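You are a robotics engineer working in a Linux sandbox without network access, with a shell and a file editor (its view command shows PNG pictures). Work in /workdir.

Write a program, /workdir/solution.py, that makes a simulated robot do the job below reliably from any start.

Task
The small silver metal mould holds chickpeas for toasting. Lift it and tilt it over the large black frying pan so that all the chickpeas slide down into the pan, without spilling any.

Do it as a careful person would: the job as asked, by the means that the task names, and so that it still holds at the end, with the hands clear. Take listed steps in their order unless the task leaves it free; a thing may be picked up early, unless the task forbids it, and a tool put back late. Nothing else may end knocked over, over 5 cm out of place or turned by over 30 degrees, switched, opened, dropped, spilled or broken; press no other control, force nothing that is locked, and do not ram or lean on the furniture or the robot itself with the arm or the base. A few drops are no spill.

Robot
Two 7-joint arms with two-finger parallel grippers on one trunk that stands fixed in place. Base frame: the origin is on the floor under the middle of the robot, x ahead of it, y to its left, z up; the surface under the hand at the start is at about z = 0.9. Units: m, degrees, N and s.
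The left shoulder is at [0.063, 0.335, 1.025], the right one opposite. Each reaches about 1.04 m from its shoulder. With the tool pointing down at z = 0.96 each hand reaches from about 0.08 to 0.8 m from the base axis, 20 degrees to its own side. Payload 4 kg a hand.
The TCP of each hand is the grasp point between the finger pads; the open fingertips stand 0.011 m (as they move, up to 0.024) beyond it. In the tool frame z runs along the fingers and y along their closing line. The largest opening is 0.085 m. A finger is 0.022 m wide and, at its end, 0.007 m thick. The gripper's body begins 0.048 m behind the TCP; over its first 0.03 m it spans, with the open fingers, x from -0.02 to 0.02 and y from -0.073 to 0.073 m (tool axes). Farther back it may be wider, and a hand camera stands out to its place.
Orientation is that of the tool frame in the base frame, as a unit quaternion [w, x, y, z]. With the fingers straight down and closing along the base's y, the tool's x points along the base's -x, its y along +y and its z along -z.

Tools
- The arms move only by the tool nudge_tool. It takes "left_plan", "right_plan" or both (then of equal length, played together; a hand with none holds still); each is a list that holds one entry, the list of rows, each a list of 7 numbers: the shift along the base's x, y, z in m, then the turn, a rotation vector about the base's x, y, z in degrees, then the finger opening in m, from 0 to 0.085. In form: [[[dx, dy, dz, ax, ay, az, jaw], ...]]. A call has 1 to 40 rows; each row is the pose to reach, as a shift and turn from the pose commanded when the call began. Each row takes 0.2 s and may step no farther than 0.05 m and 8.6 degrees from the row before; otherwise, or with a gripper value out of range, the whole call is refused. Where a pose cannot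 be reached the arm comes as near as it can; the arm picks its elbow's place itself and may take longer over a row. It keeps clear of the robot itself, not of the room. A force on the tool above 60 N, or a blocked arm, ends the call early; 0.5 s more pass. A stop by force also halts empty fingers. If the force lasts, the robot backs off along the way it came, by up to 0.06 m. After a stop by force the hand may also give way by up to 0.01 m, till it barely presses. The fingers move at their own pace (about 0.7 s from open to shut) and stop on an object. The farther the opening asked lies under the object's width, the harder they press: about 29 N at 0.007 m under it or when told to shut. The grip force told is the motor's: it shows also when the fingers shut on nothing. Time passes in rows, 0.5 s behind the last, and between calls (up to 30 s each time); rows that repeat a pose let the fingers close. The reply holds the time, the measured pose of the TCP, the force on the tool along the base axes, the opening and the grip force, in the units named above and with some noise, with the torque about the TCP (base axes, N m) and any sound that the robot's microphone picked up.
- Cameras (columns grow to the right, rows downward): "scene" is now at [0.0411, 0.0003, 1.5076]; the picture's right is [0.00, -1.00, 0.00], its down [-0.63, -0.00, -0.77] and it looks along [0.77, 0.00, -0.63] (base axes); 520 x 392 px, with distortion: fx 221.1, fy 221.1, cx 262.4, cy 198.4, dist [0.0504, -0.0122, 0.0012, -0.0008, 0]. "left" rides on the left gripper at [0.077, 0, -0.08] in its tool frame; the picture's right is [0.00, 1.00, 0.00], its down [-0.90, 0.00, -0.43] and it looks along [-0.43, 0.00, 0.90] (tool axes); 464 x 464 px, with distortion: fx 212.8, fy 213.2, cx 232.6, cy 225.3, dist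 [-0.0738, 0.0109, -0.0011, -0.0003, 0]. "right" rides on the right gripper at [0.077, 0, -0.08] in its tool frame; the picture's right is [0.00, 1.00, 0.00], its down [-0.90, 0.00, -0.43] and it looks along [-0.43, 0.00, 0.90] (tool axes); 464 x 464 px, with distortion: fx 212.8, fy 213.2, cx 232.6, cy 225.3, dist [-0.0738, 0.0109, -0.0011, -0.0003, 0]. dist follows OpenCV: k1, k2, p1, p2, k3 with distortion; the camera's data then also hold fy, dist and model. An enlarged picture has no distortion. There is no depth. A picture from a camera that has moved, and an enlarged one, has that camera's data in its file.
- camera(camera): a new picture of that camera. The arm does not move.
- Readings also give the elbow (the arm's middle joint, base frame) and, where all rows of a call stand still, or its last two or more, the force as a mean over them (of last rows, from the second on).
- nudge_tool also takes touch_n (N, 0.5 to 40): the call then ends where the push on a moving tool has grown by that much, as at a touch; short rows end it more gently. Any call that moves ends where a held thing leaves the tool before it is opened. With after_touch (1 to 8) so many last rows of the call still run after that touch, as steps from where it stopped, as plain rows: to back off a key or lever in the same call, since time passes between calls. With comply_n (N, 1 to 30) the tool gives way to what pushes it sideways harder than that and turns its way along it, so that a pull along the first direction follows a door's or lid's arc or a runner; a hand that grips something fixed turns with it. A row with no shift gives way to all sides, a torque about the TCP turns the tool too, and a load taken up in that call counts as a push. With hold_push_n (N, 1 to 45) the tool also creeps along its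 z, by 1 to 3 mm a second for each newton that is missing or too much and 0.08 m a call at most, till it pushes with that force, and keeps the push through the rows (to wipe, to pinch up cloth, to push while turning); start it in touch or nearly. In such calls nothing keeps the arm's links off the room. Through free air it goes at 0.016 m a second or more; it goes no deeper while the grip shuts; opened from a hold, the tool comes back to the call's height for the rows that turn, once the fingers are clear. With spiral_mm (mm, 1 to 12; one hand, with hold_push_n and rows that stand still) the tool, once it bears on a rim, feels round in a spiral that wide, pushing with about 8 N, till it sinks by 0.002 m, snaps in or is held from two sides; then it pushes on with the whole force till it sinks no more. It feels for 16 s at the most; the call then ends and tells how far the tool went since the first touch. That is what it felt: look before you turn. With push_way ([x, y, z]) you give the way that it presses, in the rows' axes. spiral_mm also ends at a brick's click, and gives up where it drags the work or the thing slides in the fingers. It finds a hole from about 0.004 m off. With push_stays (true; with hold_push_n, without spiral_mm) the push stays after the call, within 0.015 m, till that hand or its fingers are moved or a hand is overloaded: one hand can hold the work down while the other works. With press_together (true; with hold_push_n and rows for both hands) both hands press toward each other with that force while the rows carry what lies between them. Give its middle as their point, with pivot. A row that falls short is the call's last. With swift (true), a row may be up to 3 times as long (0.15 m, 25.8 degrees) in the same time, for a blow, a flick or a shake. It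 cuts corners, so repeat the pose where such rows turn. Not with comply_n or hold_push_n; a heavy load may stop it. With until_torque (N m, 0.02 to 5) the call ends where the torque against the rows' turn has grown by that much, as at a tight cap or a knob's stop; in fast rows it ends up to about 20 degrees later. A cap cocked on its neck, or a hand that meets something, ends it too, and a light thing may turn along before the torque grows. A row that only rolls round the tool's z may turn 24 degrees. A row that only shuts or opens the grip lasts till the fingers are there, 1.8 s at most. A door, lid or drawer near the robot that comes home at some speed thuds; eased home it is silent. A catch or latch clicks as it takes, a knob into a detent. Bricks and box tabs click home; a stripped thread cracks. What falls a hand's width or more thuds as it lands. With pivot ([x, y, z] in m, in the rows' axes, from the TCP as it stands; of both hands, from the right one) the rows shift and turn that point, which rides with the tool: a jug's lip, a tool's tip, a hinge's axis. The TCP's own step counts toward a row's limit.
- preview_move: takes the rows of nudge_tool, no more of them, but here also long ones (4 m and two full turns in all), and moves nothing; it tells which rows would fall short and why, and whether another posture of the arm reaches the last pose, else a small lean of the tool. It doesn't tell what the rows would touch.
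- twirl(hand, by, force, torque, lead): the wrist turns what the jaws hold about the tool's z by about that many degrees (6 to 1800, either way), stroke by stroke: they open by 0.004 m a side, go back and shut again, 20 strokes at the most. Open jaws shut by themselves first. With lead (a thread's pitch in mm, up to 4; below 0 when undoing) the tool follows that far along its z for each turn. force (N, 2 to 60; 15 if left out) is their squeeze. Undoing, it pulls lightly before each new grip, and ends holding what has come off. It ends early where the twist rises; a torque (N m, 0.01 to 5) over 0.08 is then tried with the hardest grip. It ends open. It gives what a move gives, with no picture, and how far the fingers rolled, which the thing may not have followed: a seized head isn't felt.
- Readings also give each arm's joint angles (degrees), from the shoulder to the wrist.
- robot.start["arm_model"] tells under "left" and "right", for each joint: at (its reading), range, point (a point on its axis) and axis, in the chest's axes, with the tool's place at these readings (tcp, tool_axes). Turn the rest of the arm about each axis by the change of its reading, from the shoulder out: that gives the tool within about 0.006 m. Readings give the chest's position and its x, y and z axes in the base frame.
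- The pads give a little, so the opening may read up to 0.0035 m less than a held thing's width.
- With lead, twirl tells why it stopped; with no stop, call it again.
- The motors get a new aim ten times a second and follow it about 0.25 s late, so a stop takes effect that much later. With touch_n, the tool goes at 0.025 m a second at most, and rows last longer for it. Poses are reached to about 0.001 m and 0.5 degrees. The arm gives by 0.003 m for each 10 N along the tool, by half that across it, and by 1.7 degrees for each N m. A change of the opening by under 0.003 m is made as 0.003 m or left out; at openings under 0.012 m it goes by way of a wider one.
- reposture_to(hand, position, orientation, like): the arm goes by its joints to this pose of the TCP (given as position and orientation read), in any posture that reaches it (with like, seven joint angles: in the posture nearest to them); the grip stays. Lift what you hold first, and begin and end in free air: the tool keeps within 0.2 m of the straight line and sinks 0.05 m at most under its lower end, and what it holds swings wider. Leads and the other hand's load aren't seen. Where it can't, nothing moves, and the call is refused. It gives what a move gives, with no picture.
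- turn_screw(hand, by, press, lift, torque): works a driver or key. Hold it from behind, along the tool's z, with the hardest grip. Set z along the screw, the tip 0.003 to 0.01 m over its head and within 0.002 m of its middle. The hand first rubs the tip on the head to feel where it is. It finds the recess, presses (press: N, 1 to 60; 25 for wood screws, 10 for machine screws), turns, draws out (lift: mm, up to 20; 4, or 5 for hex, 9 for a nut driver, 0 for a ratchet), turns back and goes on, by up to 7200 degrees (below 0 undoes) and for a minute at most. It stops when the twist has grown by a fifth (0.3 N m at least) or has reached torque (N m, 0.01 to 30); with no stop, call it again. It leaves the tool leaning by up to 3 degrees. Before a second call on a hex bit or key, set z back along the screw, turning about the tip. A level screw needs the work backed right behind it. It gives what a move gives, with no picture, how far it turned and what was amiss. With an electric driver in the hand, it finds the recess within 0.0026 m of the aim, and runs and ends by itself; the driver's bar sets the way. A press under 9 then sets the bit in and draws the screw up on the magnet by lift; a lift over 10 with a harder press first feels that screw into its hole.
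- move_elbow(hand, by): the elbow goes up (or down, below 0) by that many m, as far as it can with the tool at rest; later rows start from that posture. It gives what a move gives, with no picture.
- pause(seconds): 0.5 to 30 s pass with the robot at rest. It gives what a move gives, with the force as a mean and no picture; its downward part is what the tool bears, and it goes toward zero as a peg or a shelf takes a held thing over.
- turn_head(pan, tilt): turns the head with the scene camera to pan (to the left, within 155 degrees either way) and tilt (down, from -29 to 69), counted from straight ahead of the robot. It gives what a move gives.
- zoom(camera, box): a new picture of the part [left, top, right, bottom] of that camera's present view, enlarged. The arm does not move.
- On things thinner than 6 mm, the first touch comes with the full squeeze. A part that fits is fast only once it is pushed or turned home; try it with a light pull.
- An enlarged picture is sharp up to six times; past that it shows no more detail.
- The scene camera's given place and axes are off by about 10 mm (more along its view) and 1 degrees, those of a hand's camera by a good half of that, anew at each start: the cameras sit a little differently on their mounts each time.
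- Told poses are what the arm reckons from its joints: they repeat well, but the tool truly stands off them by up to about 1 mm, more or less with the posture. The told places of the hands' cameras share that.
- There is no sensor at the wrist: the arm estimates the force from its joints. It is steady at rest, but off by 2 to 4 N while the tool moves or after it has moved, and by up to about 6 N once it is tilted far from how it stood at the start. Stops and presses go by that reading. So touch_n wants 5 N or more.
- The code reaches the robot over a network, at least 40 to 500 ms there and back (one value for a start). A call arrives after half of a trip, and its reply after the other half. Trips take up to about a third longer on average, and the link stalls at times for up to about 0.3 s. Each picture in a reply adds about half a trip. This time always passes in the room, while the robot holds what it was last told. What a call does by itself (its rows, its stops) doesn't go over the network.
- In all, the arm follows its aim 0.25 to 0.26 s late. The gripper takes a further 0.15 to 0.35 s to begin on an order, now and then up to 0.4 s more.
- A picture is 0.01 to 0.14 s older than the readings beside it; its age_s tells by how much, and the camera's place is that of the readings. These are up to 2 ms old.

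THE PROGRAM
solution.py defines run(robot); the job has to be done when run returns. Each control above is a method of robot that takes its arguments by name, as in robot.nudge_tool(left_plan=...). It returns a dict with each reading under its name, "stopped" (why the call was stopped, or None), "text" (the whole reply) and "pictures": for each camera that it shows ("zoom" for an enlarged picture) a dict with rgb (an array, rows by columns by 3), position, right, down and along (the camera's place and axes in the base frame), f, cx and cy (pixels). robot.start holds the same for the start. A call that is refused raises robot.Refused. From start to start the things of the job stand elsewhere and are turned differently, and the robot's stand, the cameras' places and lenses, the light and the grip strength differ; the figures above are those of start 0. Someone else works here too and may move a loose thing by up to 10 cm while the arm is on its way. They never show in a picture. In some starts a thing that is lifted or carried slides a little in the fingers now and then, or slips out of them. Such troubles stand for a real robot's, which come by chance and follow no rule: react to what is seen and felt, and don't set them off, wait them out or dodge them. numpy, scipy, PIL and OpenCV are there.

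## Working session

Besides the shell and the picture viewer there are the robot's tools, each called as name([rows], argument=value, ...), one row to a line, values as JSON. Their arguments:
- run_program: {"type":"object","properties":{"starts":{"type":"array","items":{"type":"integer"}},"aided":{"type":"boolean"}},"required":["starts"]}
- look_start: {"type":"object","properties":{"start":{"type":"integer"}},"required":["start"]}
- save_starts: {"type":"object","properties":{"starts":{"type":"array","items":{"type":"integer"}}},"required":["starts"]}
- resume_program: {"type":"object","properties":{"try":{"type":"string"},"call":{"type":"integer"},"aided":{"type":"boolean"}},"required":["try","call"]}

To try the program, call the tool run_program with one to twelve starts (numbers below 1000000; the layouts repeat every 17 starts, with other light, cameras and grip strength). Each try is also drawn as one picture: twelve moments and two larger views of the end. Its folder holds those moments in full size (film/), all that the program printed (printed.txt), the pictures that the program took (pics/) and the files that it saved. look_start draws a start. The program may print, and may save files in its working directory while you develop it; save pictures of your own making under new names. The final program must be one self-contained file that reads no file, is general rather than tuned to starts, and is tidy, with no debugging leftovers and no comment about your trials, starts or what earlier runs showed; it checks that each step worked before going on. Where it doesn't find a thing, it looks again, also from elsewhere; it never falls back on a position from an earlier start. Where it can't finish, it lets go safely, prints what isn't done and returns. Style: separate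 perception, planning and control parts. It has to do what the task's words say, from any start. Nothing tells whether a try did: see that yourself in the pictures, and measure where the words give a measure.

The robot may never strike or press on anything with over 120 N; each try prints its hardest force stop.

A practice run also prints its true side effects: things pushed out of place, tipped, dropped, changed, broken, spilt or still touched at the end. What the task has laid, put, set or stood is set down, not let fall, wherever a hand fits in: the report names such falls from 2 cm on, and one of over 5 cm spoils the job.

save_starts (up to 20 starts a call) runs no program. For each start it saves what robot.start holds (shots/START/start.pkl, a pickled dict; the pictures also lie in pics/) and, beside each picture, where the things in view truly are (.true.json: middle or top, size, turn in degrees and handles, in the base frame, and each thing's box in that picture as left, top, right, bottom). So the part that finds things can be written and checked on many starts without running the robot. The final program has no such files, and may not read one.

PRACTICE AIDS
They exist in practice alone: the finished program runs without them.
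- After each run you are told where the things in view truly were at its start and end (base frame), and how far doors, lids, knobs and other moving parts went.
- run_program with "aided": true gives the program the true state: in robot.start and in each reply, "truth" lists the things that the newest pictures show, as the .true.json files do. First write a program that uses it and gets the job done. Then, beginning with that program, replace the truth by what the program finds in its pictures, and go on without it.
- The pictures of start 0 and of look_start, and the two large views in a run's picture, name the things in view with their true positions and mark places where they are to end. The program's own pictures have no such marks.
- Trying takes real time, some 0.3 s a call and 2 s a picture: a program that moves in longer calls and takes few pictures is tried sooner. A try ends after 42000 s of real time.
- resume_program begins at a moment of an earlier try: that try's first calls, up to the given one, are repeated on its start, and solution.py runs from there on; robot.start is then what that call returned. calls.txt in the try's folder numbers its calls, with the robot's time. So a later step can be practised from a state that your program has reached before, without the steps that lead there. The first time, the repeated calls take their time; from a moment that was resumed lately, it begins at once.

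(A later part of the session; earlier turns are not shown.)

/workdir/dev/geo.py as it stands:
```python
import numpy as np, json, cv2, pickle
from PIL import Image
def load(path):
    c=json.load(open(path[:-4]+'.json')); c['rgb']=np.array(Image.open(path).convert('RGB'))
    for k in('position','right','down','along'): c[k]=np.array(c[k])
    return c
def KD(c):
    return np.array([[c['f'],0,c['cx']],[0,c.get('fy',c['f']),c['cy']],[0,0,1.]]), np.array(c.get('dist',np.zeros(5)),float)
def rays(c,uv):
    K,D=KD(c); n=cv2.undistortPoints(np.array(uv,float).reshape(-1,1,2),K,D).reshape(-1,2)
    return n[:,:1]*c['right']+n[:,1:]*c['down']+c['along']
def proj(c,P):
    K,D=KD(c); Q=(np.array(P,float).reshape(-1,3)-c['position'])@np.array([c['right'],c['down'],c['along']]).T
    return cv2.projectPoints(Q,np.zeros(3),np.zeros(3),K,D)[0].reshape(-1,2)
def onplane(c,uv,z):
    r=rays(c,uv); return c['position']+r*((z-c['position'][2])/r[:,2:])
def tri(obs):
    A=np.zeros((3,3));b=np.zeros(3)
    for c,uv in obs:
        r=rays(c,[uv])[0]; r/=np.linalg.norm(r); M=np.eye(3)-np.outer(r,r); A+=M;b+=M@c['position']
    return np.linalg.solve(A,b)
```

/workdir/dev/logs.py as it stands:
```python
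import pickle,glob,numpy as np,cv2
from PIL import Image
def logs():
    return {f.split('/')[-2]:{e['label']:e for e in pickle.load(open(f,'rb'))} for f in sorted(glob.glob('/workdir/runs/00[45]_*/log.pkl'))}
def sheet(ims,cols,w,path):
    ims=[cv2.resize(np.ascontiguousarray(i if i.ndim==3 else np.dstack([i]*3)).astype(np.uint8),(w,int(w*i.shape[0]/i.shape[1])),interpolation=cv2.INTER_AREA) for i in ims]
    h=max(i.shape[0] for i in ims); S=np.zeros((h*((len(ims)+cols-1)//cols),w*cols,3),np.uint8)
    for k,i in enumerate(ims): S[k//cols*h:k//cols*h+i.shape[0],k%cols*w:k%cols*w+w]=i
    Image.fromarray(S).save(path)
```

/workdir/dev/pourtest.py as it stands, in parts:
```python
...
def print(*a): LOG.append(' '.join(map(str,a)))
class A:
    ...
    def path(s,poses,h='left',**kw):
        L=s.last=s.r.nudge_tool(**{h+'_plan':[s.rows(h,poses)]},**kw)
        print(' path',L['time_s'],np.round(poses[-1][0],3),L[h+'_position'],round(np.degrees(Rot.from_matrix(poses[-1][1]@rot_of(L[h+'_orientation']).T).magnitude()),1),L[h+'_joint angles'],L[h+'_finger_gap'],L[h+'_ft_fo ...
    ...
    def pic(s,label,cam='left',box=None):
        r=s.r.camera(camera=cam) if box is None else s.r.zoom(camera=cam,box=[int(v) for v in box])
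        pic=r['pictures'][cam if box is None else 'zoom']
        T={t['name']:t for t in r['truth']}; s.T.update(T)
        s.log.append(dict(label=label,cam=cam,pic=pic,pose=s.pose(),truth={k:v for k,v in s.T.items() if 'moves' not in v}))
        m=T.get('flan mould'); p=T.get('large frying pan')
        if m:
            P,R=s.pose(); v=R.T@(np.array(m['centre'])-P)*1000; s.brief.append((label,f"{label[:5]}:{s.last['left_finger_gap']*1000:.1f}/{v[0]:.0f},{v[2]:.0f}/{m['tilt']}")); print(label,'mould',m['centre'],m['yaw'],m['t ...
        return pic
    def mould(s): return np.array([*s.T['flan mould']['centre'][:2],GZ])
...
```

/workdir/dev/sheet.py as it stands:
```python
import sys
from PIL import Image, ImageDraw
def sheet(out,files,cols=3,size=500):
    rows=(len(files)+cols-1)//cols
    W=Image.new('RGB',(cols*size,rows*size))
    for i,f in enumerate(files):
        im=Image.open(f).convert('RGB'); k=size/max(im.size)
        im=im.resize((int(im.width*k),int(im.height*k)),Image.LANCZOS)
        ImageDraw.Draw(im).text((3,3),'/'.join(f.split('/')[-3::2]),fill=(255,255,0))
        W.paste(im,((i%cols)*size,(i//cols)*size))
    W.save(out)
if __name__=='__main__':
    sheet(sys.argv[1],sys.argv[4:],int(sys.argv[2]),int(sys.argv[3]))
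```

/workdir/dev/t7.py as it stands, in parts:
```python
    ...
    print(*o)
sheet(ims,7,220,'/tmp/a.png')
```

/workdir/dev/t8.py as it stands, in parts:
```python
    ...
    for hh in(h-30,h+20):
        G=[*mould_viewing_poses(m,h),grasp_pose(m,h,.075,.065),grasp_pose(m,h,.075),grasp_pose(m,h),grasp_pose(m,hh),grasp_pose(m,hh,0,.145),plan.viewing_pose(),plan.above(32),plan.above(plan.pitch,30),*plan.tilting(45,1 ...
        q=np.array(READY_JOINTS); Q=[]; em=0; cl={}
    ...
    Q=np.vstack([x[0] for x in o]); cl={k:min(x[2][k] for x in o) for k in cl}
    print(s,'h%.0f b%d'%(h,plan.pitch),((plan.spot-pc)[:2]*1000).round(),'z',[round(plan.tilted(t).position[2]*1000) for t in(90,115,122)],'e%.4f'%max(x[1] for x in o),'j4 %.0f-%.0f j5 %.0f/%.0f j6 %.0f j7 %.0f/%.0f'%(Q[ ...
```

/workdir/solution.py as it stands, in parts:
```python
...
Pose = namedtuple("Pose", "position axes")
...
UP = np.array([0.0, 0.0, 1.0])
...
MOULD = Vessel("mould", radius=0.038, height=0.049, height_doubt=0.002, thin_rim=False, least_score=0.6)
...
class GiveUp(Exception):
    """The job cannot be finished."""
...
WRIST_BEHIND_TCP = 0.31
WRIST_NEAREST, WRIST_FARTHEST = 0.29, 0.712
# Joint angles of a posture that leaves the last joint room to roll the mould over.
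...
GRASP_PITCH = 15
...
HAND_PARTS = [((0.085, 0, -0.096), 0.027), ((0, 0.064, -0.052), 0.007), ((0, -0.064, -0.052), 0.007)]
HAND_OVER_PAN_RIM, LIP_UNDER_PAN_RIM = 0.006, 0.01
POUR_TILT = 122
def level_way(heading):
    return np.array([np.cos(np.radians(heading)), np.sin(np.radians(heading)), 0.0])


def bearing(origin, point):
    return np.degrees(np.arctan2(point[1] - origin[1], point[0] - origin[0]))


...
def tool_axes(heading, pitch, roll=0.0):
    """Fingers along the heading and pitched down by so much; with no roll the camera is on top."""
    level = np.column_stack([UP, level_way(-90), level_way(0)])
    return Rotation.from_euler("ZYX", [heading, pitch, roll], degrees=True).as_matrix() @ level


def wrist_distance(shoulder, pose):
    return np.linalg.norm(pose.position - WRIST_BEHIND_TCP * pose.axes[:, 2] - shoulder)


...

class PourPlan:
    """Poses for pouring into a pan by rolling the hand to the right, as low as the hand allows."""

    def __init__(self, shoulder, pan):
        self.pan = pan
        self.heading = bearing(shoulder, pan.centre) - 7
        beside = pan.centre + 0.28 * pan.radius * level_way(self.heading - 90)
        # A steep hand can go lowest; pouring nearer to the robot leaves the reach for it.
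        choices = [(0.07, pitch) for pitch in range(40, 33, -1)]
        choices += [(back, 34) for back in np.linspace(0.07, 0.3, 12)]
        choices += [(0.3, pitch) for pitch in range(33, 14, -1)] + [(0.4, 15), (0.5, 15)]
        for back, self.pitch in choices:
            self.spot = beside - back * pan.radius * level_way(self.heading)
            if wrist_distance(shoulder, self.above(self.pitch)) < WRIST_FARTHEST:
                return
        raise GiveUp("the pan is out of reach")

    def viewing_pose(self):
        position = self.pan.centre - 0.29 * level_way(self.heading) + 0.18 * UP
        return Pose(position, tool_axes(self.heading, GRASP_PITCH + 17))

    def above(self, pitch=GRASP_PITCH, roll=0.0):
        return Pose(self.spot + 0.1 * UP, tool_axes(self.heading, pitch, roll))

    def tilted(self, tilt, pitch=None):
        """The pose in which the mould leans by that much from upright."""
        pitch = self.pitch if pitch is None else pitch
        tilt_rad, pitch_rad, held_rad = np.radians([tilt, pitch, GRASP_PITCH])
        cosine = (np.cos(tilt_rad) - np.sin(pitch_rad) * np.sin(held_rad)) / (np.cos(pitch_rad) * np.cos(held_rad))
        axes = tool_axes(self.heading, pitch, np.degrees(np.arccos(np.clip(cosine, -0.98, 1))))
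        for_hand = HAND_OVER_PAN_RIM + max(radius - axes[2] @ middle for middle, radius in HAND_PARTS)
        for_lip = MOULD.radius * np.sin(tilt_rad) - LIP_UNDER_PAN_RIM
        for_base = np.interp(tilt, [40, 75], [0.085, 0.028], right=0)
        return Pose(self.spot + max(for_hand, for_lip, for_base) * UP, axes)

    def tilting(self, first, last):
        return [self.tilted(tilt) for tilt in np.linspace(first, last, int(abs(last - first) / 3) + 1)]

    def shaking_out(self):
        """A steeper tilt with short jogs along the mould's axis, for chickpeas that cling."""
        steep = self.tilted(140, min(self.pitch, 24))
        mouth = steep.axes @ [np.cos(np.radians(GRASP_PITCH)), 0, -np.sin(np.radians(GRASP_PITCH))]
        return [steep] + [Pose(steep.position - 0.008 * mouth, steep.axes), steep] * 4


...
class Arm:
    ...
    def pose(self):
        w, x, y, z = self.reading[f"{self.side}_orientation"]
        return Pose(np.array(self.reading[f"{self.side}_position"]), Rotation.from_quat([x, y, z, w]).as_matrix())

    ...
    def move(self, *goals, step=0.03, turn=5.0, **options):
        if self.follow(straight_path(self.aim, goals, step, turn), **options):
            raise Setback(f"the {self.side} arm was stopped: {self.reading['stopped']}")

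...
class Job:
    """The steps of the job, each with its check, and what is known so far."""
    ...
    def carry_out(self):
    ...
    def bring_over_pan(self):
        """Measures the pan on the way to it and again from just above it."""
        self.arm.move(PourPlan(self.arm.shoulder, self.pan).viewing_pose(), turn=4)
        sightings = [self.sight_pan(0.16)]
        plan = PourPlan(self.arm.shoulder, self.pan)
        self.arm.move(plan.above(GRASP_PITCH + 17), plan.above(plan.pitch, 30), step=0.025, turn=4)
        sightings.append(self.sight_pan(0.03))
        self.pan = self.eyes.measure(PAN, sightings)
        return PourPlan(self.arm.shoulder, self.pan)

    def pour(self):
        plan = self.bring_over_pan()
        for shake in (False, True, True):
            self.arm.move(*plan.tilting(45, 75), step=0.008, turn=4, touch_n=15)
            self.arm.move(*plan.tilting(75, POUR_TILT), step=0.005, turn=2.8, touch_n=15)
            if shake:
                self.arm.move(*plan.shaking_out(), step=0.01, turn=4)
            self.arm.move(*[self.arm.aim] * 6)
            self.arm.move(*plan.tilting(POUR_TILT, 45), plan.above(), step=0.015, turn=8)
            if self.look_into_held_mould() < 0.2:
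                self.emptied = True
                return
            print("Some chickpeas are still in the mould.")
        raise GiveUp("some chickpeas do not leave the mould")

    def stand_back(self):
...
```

```bash
cd /workdir && python - <<'E'
s=open('solution.py').read()
a=s.index("class PourPlan:"); b=s.index("    def tilting(self")
s=s[:a]+'''class PourPlan:
    """Poses for pouring into a pan by rolling the hand to the right, as low as the hand allows.

    The hand comes straight from the shoulder, so that the wrist passes its stretched posture
    without having to spin; only then does it turn a little, to keep its camera over the pan.
    """

    TURN_IN = 7

    def __init__(self, shoulder, pan):
        self.pan = pan
        ahead = bearing(shoulder, pan.centre) - self.TURN_IN
        beside = pan.centre + 0.28 * pan.radius * level_way(ahead - 90)
        # A steep hand can go lowest; pouring nearer to the robot leaves the reach for it.
        choices = [(0.07, pitch) for pitch in range(40, 33, -1)]
        choices += [(back, 34) for back in np.linspace(0.07, 0.3, 12)]
        choices += [(0.3, pitch) for pitch in range(33, 14, -1)] + [(0.4, 15), (0.5, 15)]
        for back, self.pitch in choices:
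            self.spot = beside - back * pan.radius * level_way(ahead)
            self.heading = bearing(shoulder, self.spot)
            if wrist_distance(shoulder, self.leaning()) < WRIST_FARTHEST:
                return
        raise GiveUp("the pan is out of reach")

    def viewing_pose(self):
        return Pose(self.spot - 0.22 * level_way(self.heading) + 0.155 * UP, tool_axes(self.heading, GRASP_PITCH))

    def upright(self):
        return Pose(self.spot + 0.1 * UP, tool_axes(self.heading, GRASP_PITCH))

    def leaning(self):
        return Pose(self.spot + 0.085 * UP, tool_axes(self.heading, self.pitch, 30))

    def tilted(self, tilt, pitch=None):
        """The pose in which the mould leans by that much from upright."""
        pitch = self.pitch if pitch is None else pitch
        tilt_rad, pitch_rad, held_rad = np.radians([tilt, pitch, GRASP_PITCH])
        cosine = (np.cos(tilt_rad) - np.sin(pitch_rad) * np.sin(held_rad)) / (np.cos(pitch_rad) * np.cos(held_rad))
        heading = self.heading - np.interp(tilt, [45, 70], [0, self.TURN_IN])
        axes = tool_axes(heading, pitch, np.degrees(np.arccos(np.clip(cosine, -0.98, 1))))
        for_hand = HAND_OVER_PAN_RIM + max(radius - axes[2] @ middle for middle, radius in HAND_PARTS)
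        for_lip = MOULD.radius * np.sin(tilt_rad) - LIP_UNDER_PAN_RIM
        for_base = np.interp(tilt, [45, 75], [0.075, 0.028], right=0)
        return Pose(self.spot + max(for_hand, for_lip, for_base) * UP, axes)

'''+s[b:]
s=s.replace("self.arm.move(plan.above(GRASP_PITCH + 17), plan.above(plan.pitch, 30), step=0.025, turn=4)","self.arm.move(plan.upright(), plan.leaning(), step=0.025, turn=4)")
s=s.replace("*plan.tilting(POUR_TILT, 45), plan.above(), step","*plan.tilting(POUR_TILT, 45), plan.leaning(), plan.upright(), step")
s=s.replace("""                self.emptied = True
                return
""","""                self.emptied = True
                self.arm.move(plan.viewing_pose())
                return
""")
s=s.replace("""            print("Some chickpeas are still in the mould.")
""","""            print("Some chickpeas are still in the mould.")
            self.arm.move(plan.leaning())
""")
s=s.replace("WRIST_NEAREST, WRIST_FARTHEST = 0.29, 0.712","WRIST_NEAREST, WRIST_FARTHEST = 0.29, 0.716")
open('solution.py','w').write(s)
t=open('dev/t8.py').read()
t=t.replace("plan.above(32),plan.above(plan.pitch,30)","plan.upright(),plan.leaning()").replace("plan.above(),","plan.leaning(),plan.upright(),plan.viewing_pose(),")
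t=t.replace("""    print(s,'h""","""    if s in(0,4,7,8,9,11,14,16): print(s,'h""")
open('dev/t8.py','w').write(t)
E
cd dev && python t8.py
```

```text
2.220446049250313e-16
0 h-68 b37 [-35. -25.] z [989, 983, 993] e0.0107 j4 29-136 j5 -17/145 j6 -113 j7 -105/175 rim:cam5 turn:kn118 sauce:cam31
4 h-77 b40 [-36. -22.] z [985, 981, 990] e0.0125 j4 28-140 j5 -15/134 j6 -89 j7 -143/175 rim:cam6 turn:kn118 sauce:cam38
7 h-44 b40 [-35. -24.] z [985, 981, 990] e0.0096 j4 42-130 j5 -19/137 j6 -81 j7 -162/175 rim:cam6 turn:kn120 sauce:cam34
8 h-111 b40 [-35. -24.] z [985, 981, 990] e0.0065 j4 65-137 j5 -32/149 j6 -116 j7 -96/175 rim:cam6 turn:kn120 sauce:cam33
9 h-70 b40 [-34. -25.] z [985, 981, 990] e0.0078 j4 53-141 j5 -23/149 j6 -116 j7 -97/175 rim:cam6 turn:kn122 sauce:cam31
11 h-50 b40 [-35. -24.] z [985, 981, 990] e0.0096 j4 42-139 j5 -19/134 j6 -82 j7 -155/175 rim:cam6 turn:kn120 sauce:cam34
14 h-47 b34 [-45. -15.] z [993, 986, 996] e0.0136 j4 27-135 j5 -20/135 j6 -82 j7 -158/175 rim:cam7 turn:kn113 sauce:cam34
16 h-32 b37 [-35. -25.] z [989, 983, 993] e0.0107 j4 29-136 j5 -17/134 j6 -82 j7 -157/175 rim:cam5 turn:kn118 sauce:cam31
```

run_program(starts=[2,14,8])

```text
start 2: the program ran to its end; ended at 101 s after 48 calls; force stops 0; side effects: none; picture: runs/010_start2/film.png
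truly, at the start (base frame, m): flan mould middle [0.526, 0.39, 0.924], turned -162.0 degrees; large frying pan middle [0.787, -0.283, 0.951], turned -98.0 degrees; oven function knob middle [0.362, -0.223, 0.8], turned to 0.0 degrees (shut 0.0, open 180.0); dishwasher delay button middle [0.338, 0.176, 0.783], slid to -0.0 (shut 0.0, open 0.002); dishwasher half load button middle [0.338, 0.139, 0.783], slid to -0.0 (shut 0.0, open 0.002); oven temperature knob middle [0.362, -0.293, 0.8], turned to 0.0 degrees (shut 0.0, open 275.0)
truly, at the end (base frame, m): flan mould middle [0.534, 0.394, 0.924], turned -142.0 degrees; large frying pan middle [0.787, -0.283, 0.951], turned -98.0 degrees; sponge middle [0.41, -0.75, 0.916]; saucepan middle [0.551, -0.402, 0.967], turned 75.0 degrees; tongs arm middle [0.826, 0.439, 0.996], turned to 0.2 degrees (shut 0.0, open 18.0); dishwasher quick button middle [0.338, 0.373, 0.783], slid to -0.0 (shut 0.0, open 0.002); dishwasher intensive button middle [0.338, 0.405, 0.783], slid to -0.0 (shut 0.0, open 0.002); kitchen tongs middle [0.854, 0.432, 1.02], turned 167.0 degrees; front right ring knob middle [0.362, -0.58, 0.8], turned to 0.0 degrees (shut 0.0, open 240.0); dishwasher auto button middle [0.338, 0.437, 0.783], slid to -0.0 (shut 0.0, open 0.002); back right ring knob middle [0.362, -0.511, 0.8], turned to 0.0 degrees (shut 0.0, open 240.0); dishwasher eco button middle [0.338, 0.469, 0.783], slid to -0.0 (shut 0.0, open 0.002); nylon scraper middle [0.841, 0.509, 1.011], turned 73.0 degrees; microwave door middle [0.528, -0.934, 1.051], turned to 0.0 degrees (shut 0.0, open 100.0); dishwasher delay button middle [0.338, 0.176, 0.783], slid to -0.0 (shut 0.0, open 0.002); wooden fork middle [0.852, 0.526,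 1.029], turned 88.0 degrees
truly, parts that move: oven function knob turns from 0 (shut) to 180 (open) degrees: 0 at the start, 0 to 0 on the way, 0 at the end; dishwasher delay button slides from 0 (shut) to 2 (open) mm: -0 at the start, -0 to -0 on the way, -0 at the end; dishwasher half load button slides from 0 (shut) to 2 (open) mm: -0 at the start, -0 to -0 on the way, -0 at the end; oven temperature knob turns from 0 (shut) to 275 (open) degrees: 0 at the start, 0 to 0 on the way, 0 at the end; front right ring knob turns from 0 (shut) to 240 (open) degrees: 0 at the start, 0 to 0 on the way, 0 at the end; back right ring knob turns from 0 (shut) to 240 (open) degrees: 0 at the start, 0 to 0 on the way, 0 at the end; microwave door turns from 0 (shut) to 100 (open) degrees: 0 at the start, 0 to 0 on the way, 0 at the end; back left ring knob turns from 0 (shut) to 240 (open) degrees: 0 at the start, 0 to 0 on the way, 0 at the end
The fingers span 66.7 mm of the mould.
The fingers span 75.7 mm of the mould.
debug 23.7 0.00
The mould is empty and the chickpeas lie in the pan.

start 14: the program ran to its end; ended at 122 s after 47 calls; force stops 0; side effects: none; picture: runs/010_start14/film.png
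truly, at the start (base frame, m): flan mould middle [0.646, 0.161, 0.924], turned -115.0 degrees; large frying pan middle [0.837, -0.333, 0.951], turned -98.0 degrees; oven function knob middle [0.412, -0.273, 0.8], turned to 0.0 degrees (shut 0.0, open 180.0); dishwasher delay button middle [0.388, 0.126, 0.783], slid to -0.0 (shut 0.0, open 0.002); dishwasher half load button middle [0.388, 0.089, 0.783], slid to -0.0 (shut 0.0, open 0.002); oven temperature knob middle [0.412, -0.343, 0.8], turned to 0.0 degrees (shut 0.0, open 275.0)
truly, at the end (base frame, m): flan mould middle [0.647, 0.162, 0.924], turned -108.0 degrees; large frying pan middle [0.837, -0.333, 0.951], turned -98.0 degrees; dishwasher quick button middle [0.388, 0.323, 0.783], slid to -0.0 (shut 0.0, open 0.002); dishwasher intensive button middle [0.388, 0.355, 0.783], slid to -0.0 (shut 0.0, open 0.002); dishwasher auto button middle [0.388, 0.387, 0.783], slid to -0.0 (shut 0.0, open 0.002); dishwasher eco button middle [0.388, 0.419, 0.783], slid to -0.0 (shut 0.0, open 0.002); saucepan middle [0.601, -0.452, 0.967], turned 75.0 degrees; dishwasher power button middle [0.388, 0.463, 0.783], slid to -0.0 (shut 0.0, open 0.002); sponge middle [0.46, -0.8, 0.916]; back right ring knob middle [0.412, -0.561, 0.8], turned to 0.0 degrees (shut 0.0, open 240.0); tongs arm middle [0.876, 0.389, 0.996], turned to 0.2 degrees (shut 0.0, open 18.0); back left ring knob middle [0.412, -0.492, 0.8], turned to 0.0 degrees (shut 0.0, open 240.0); front right ring knob middle [0.412, -0.63, 0.8], turned to 0.0 degrees (shut 0.0, open 240.0); dishwasher delay button middle [0.388, 0.126, 0.783], slid to -0.0 (shut 0.0, open 0.002); kitchen tongs middle [0.904, 0.382, 1.02], turned 167.0 degrees; front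 left ring knob middle [0.412, -0.423, 0.8], turned to 0.0 degrees (shut 0.0, open 240.0)
truly, parts that move: oven function knob turns from 0 (shut) to 180 (open) degrees: 0 at the start, 0 to 0 on the way, 0 at the end; dishwasher delay button slides from 0 (shut) to 2 (open) mm: -0 at the start, -0 to -0 on the way, -0 at the end; dishwasher half load button slides from 0 (shut) to 2 (open) mm: -0 at the start, -0 to -0 on the way, -0 at the end; oven temperature knob turns from 0 (shut) to 275 (open) degrees: 0 at the start, 0 to 0 on the way, 0 at the end; back right ring knob turns from 0 (shut) to 240 (open) degrees: 0 at the start, 0 to 0 on the way, 0 at the end; front right ring knob turns from 0 (shut) to 240 (open) degrees: 0 at the start, 0 to 0 on the way, 0 at the end; back left ring knob turns from 0 (shut) to 240 (open) degrees: 0 at the start, 0 to 0 on the way, 0 at the end; front left ring knob turns from 0 (shut) to 240 (open) degrees: 0 at the start, 0 to 0 on the way, 0 at the end
The fingers span 65.7 mm of the mould.
The fingers span 75.6 mm of the mould.
debug 21.0 0.00
The mould is empty and the chickpeas lie in the pan.

start 8: the program ran to its end; ended at 108 s after 47 calls; force stops 0; side effects: none; picture: runs/010_start8/film.png
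truly, at the start (base frame, m): flan mould middle [0.33, 0.142, 0.924], turned -46.0 degrees; large frying pan middle [0.737, -0.233, 0.951], turned -98.0 degrees; saucepan middle [0.501, -0.352, 0.967], turned 75.0 degrees; oven function knob middle [0.312, -0.173, 0.8], turned to 0.0 degrees (shut 0.0, open 180.0); oven temperature knob middle [0.312, -0.243, 0.8], turned to 0.0 degrees (shut 0.0, open 275.0); dishwasher half load button middle [0.288, 0.189, 0.783], slid to -0.0 (shut 0.0, open 0.002); dishwasher delay button middle [0.288, 0.226, 0.783], slid to -0.0 (shut 0.0, open 0.002); front left ring knob middle [0.312, -0.323, 0.8], turned to 0.0 degrees (shut 0.0, open 240.0); dishwasher start button middle [0.288, 0.091, 0.783], slid to -0.0 (shut 0.0, open 0.002)
truly, at the end (base frame, m): flan mould middle [0.329, 0.141, 0.924], turned -52.0 degrees; large frying pan middle [0.737, -0.233, 0.951], turned -98.0 degrees; sponge middle [0.36, -0.7, 0.916]; tongs arm middle [0.776, 0.489, 0.996], turned to 0.2 degrees (shut 0.0, open 18.0); saucepan middle [0.501, -0.352, 0.967], turned 75.0 degrees; kitchen tongs middle [0.804, 0.482, 1.02], turned 167.0 degrees; nylon serving spoon middle [0.84, 0.507, 1.044], turned -53.0 degrees; nylon scraper middle [0.791, 0.56, 1.011], turned 73.0 degrees; front right ring knob middle [0.312, -0.53, 0.8], turned to 0.0 degrees (shut 0.0, open 240.0); microwave door middle [0.478, -0.884, 1.051], turned to 0.0 degrees (shut 0.0, open 100.0); tongs lock ring middle [0.877, 0.465, 1.156], slid to 0.0 (shut 0.0, open 0.006); back right ring knob middle [0.312, -0.461, 0.8], turned to 0.0 degrees (shut 0.0, open 240.0); wooden fork middle [0.802, 0.576, 1.029], turned 88.0 degrees; salt jar middle [0.838, 0.417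, 0.959], turned -90.0 degrees; dishwasher quick button middle [0.288, 0.423, 0.783], slid to -0.0 (shut 0.0, open 0.002); wooden spatula middle [0.864, 0.52, 1.067], turned -27.0 degrees
truly, parts that move: oven function knob turns from 0 (shut) to 180 (open) degrees: 0 at the start, 0 to 0 on the way, 0 at the end; oven temperature knob turns from 0 (shut) to 275 (open) degrees: 0 at the start, 0 to 0 on the way, 0 at the end; dishwasher half load button slides from 0 (shut) to 2 (open) mm: -0 at the start, -0 to -0 on the way, -0 at the end; dishwasher delay button slides from 0 (shut) to 2 (open) mm: -0 at the start, -0 to -0 on the way, -0 at the end; front left ring knob turns from 0 (shut) to 240 (open) degrees: 0 at the start, 0 to 0 on the way, 0 at the end; dishwasher start button slides from 0 (shut) to 2 (open) mm: -0 at the start, -0 to -0 on the way, -0 at the end; front right ring knob turns from 0 (shut) to 240 (open) degrees: 0 at the start, 0 to 0 on the way, 0 at the end; microwave door turns from 0 (shut) to 100 (open) degrees: 0 at the start, 0 to 0 on the way, 0 at the end
The fingers span 65.6 mm of the mould.
The fingers span 75.6 mm of the mould.
debug 21.0 2.27
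The chickpeas are poured, but some seem to lie outside the pan.
```

```bash
cd /workdir && cat > dev/ends.py <<'E'
import sys,glob
sys.path.insert(0,'/workdir/dev')
from logs import *
ims=[]
for d in sys.argv[3:]:
    f=sorted(glob.glob(d+'/pics/*_zoom.png'))[-1]; im=np.array(Image.open(f).convert('RGB'))
    im=(255*(im/255.)**.75).astype(np.uint8); cv2.putText(im,d.split('start')[-1],(8,32),0,1.1,(255,0,0),2); ims.append(im)
sheet(ims,int(sys.argv[1]),int(sys.argv[2]),'/tmp/a.png')
E
python dev/ends.py 3 520 runs/010_start{2,14,8}; ls runs/010_start2/pics/*.png | xargs -n1 basename | tr '\n' ' '; python dev/sheet.py /tmp/b.png 6 260 $(ls runs/010_start2/pics/*_left.png | tail -n +2) $(ls runs/010_start8/pics/*_zoom.png | head -1)
```

```text
000_left.png 000_right.png 000_scene.png 005_scene.png 006_zoom.png 007_scene.png 008_zoom.png 012_left.png 015_left.png 017_left.png 020_left.png 022_left.png 031_left.png 034_left.png 036_left.png 044_left.png 054_left.png 060_scene.png 061_zoom.png 
```

View /tmp/a.png

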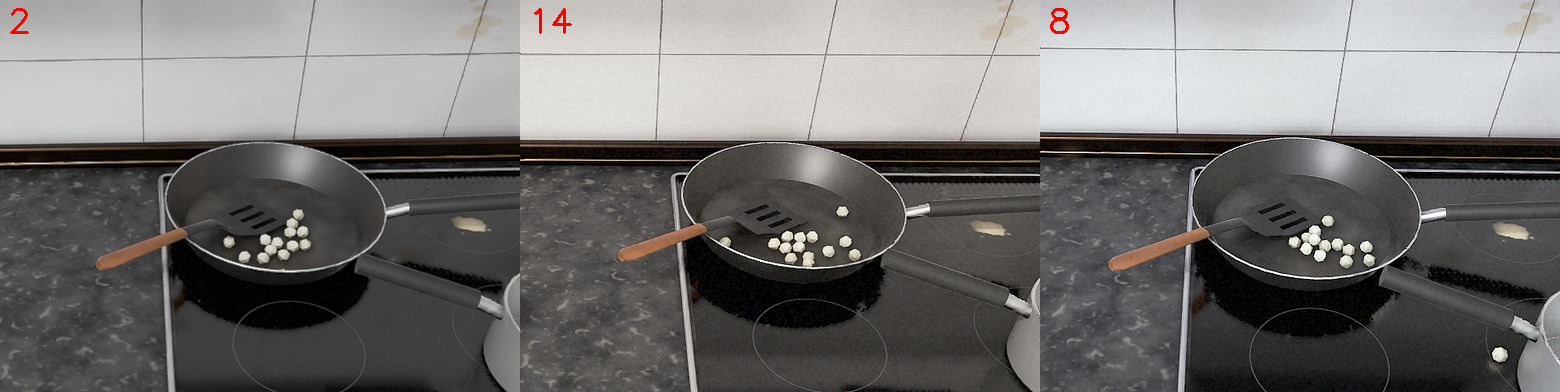

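View /tmp/b.png

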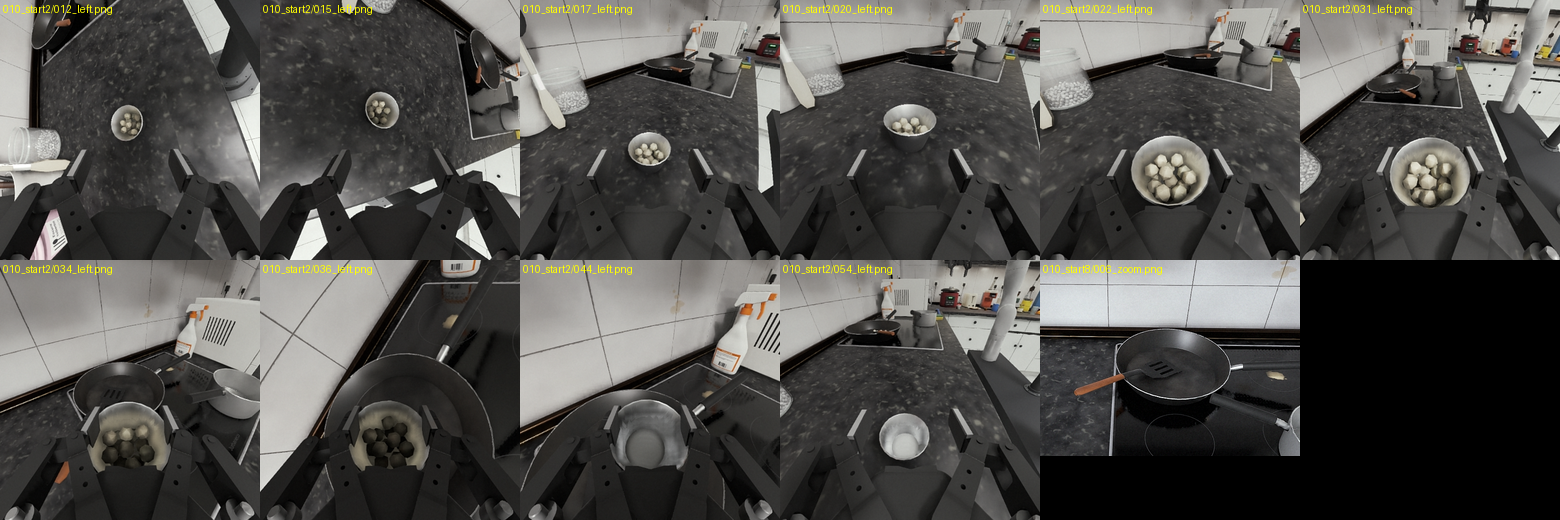

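```bash
cd /workdir && ls runs/010_start8/film | tr '\n' ' '; cut -c1-110 runs/010_start8/calls.txt | sed -n '26,44p'; python - <<'E'
import sys,glob
sys.path.insert(0,'/workdir/dev')
from logs import *
F=sorted(glob.glob('runs/010_start8/film/*.png')+glob.glob('runs/010_start8/film/*.jpg')); print(Image.open(F[0]).size)
sheet([np.array(Image.open(f).convert('RGB')) for f in F[6:10]],2,760,'/tmp/a.png')
E
```

```text
00_0s.png 01_9s.png 02_9s.png 03_31s.png 04_37s.png 05_48s.png 06_56s.png 07_74s.png 08_83s.png 09_98s.png 10_103s.png 11_108s.png 26 55.9 s nudge_tool
27 56.0 s camera
28 60.8 s nudge_tool
29 60.9 s camera
30 66.2 s nudge_tool
31 73.9 s nudge_tool
32 75.7 s nudge_tool
33 83.2 s nudge_tool
34 83.3 s camera
35 85.5 s nudge_tool
36 91.5 s nudge_tool
37 93.3 s nudge_tool
38 96.2 s nudge_tool
39 97.6 s nudge_tool
40 99.4 s nudge_tool
41 99.5 s camera
42 101.0 s nudge_tool
43 102.0 s nudge_tool
44 102.9 s nudge_tool
(640, 400)
```

View /tmp/a.png

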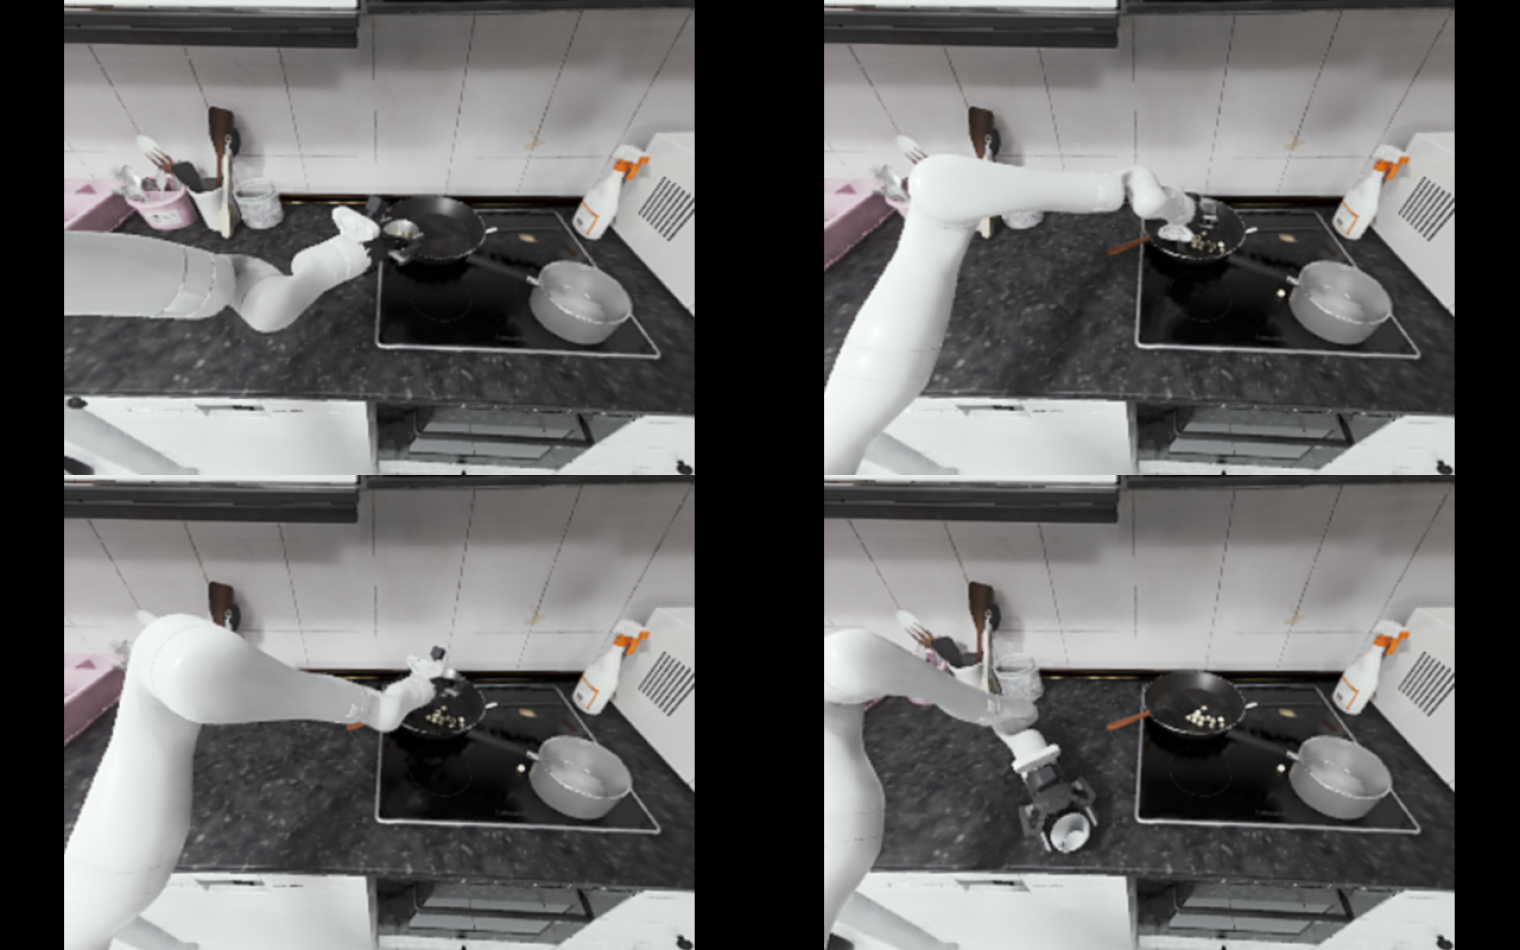

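```bash
cd /workdir && cp solution.py dev/v1.py && cat > dev/replay.py <<'E'
"""offline replay of a run's pictures through a solution file, to recover its rows"""
import sys,glob,pickle,importlib.util,numpy as np
sys.dont_write_bytecode=True
sys.path.insert(0,'/workdir/dev')
from geo import load
from scipy.spatial.transform import Rotation as Rot
def replay(d,start):
    sp=importlib.util.spec_from_file_location('s',d+'/solution.py'); S=importlib.util.module_from_spec(sp); sp.loader.exec_module(S)
    F=[f for f in sorted(glob.glob(d+'/pics/*.png')) if '/000_' not in f]
    class R:
        Refused=KeyError; n=0; calls={}
        def __init__(s): s.start=pickle.load(open(f'/workdir/shots/{start%17}/start.pkl','rb')); s.st=dict(s.start); s.st['stopped']=None; s.gaps=iter(float(l.split()[3])/1000 for l in open(d+'/printed.txt') if 'span' in l); s.j=.085
        def camera(s,camera): s.n+=1; return {'pictures':{camera:load(F.pop(0))}}
        def zoom(s,camera,box): s.n+=1; return {'pictures':{'zoom':load(F.pop(0))}}
        def turn_head(s,**k): s.n+=1
        def reposture_to(s,hand,position,orientation,like): s.n+=1; s.st={**s.st,hand+'_position':position,hand+'_orientation':orientation}; return s.st
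        def nudge_tool(s,**k):
            s.n+=1; s.calls[s.n]=k; h='left' if 'left_plan' in k else 'right'; r=k[h+'_plan'][0][-1]; w,x,y,z=s.st[h+'_orientation']
            q=(Rot.from_rotvec(r[3:6],degrees=True)*Rot.from_quat([x,y,z,w])).as_quat()
            s.st={**s.st,h+'_position':list(np.array(s.st[h+'_position'])+r[:3]),h+'_orientation':[q[3],*q[:3]]}
            if h=='left' and r[6]!=s.j: s.j=r[6]; s.st['left_finger_gap']=.085 if r[6]>.08 else next(s.gaps)
            return s.st
    r=R(); job=S.Job(r); job.carry_out(); return r,job
if __name__=='__main__':
    r,job=replay(sys.argv[1],int(sys.argv[2])); print(job.pan,job.home,job.eyes.mount.round(4)); print({n:len(k.get('left_plan',[[]])[0]) for n,k in r.calls.items()})
    pickle.dump(r.calls,open('/tmp/calls.pkl','wb'))
E
python dev/replay.py runs/010_start8 8 && python - <<'E'
import pickle
c=pickle.load(open('/tmp/calls.pkl','rb'))[31]
open('/workdir/dev/rows8.py','w').write('ROWS='+repr(c['left_plan'][0])+'\n')
open('/workdir/solution.py','w').write(open('/workdir/dev/rows8.py').read()+'''
import numpy as np
from scipy.spatial.transform import Rotation as Rot
N=99
def inhand(r):
    w,x,y,z=r['left_orientation']; t=[t for t in r['truth'] if t['name']=='flan mould']
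    print(r['left_finger_gap'],r['left_position'],t and (Rot.from_quat([x,y,z,w]).inv().apply(np.array(t[0]['centre'])-r['left_position'])*1000).round(1),t and t[0]['tilt'])
def run(robot):
    inhand(robot.start)
    r=robot.nudge_tool(left_plan=[ROWS[:N]],touch_n=15); inhand(r)
    robot.camera(camera='left'); robot.zoom(camera='scene',box=[240,130,420,265]); robot.camera(camera='left')
''')
E
```

```text
The fingers span 65.6 mm of the mould.
The fingers span 75.6 mm of the mould.
Rim(centre=array([ 0.75277438, -0.13872063,  0.95635763]), radius=np.float64(0.1506947781115486)) [0.32819051 0.14058813 0.9512998 ] [ 0.0012 -0.0005 -0.0146 -0.0029  0.0021 -0.0073]
{1: 0, 2: 16, 9: 17, 11: 16, 13: 9, 15: 7, 17: 8, 19: 1, 20: 3, 21: 2, 22: 8, 23: 3, 24: 8, 26: 27, 28: 20, 30: 23, 31: 36, 32: 6, 33: 34, 35: 8, 36: 27, 37: 6, 38: 13, 39: 2, 40: 6, 42: 4}
```

resume_program(try="010_start8", call=30, aided=true)

```text
start 8: the program ran to its end; ended at 74 s after 4 calls; force stops 0; side effects: flanera tipped; flanera is still touched; picture: runs/011_start8/film.png
truly, at the start (base frame, m): flan mould middle [0.33, 0.142, 0.924], turned -46.0 degrees; large frying pan middle [0.737, -0.233, 0.951], turned -98.0 degrees; saucepan middle [0.501, -0.352, 0.967], turned 75.0 degrees; oven function knob middle [0.312, -0.173, 0.8], turned to 0.0 degrees (shut 0.0, open 180.0); oven temperature knob middle [0.312, -0.243, 0.8], turned to 0.0 degrees (shut 0.0, open 275.0); dishwasher half load button middle [0.288, 0.189, 0.783], slid to -0.0 (shut 0.0, open 0.002); dishwasher delay button middle [0.288, 0.226, 0.783], slid to -0.0 (shut 0.0, open 0.002); front left ring knob middle [0.312, -0.323, 0.8], turned to 0.0 degrees (shut 0.0, open 240.0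); dishwasher start button middle [0.288, 0.091, 0.783], slid to -0.0 (shut 0.0, open 0.002)
truly, at the end (base frame, m): flan mould middle [0.734, -0.168, 1.001], turned -122.0 degrees; large frying pan middle [0.737, -0.233, 0.951], turned -98.0 degrees; slotted turner middle [0.685, -0.025, 0.951], turned -49.0 degrees; saucepan middle [0.501, -0.352, 0.967], turned 75.0 degrees; sponge middle [0.36, -0.7, 0.916]; front right ring knob middle [0.312, -0.53, 0.8], turned to 0.0 degrees (shut 0.0, open 240.0); microwave door middle [0.478, -0.884, 1.051], turned to 0.0 degrees (shut 0.0, open 100.0); back right ring knob middle [0.312, -0.461, 0.8], turned to 0.0 degrees (shut 0.0, open 240.0); back left ring knob middle [0.312, -0.392, 0.8], turned to 0.0 degrees (shut 0.0, open 240.0); oven function knob middle [0.312, -0.173, 0.8], turned to 0.0 degrees (shut 0.0, open 180.0)
truly, parts that move: oven function knob turns from 0 (shut) to 180 (open) degrees: 0 at the start, 0 to 0 on the way, 0 at the end; oven temperature knob turns from 0 (shut) to 275 (open) degrees: 0 at the start, 0 to 0 on the way, 0 at the end; dishwasher half load button slides from 0 (shut) to 2 (open) mm: -0 at the start, -0 to -0 on the way, -0 at the end; dishwasher delay button slides from 0 (shut) to 2 (open) mm: -0 at the start, -0 to -0 on the way, -0 at the end; front left ring knob turns from 0 (shut) to 240 (open) degrees: 0 at the start, 0 to 0 on the way, 0 at the end; dishwasher start button slides from 0 (shut) to 2 (open) mm: -0 at the start, -0 to -0 on the way, -0 at the end; front right ring knob turns from 0 (shut) to 240 (open) degrees: 0 at the start, 0 to 0 on the way, 0 at the end; microwave door turns from 0 (shut) to 100 (open) degrees: 0 at the start, 0 to 0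 on the way, 0 at the end
0.0756 [0.7166, -0.1636, 0.9845] [-23.6   0.4   2.9] 75
0.0756 [0.7167, -0.1635, 0.9887] [-22.    1.5   3.2] 122
```

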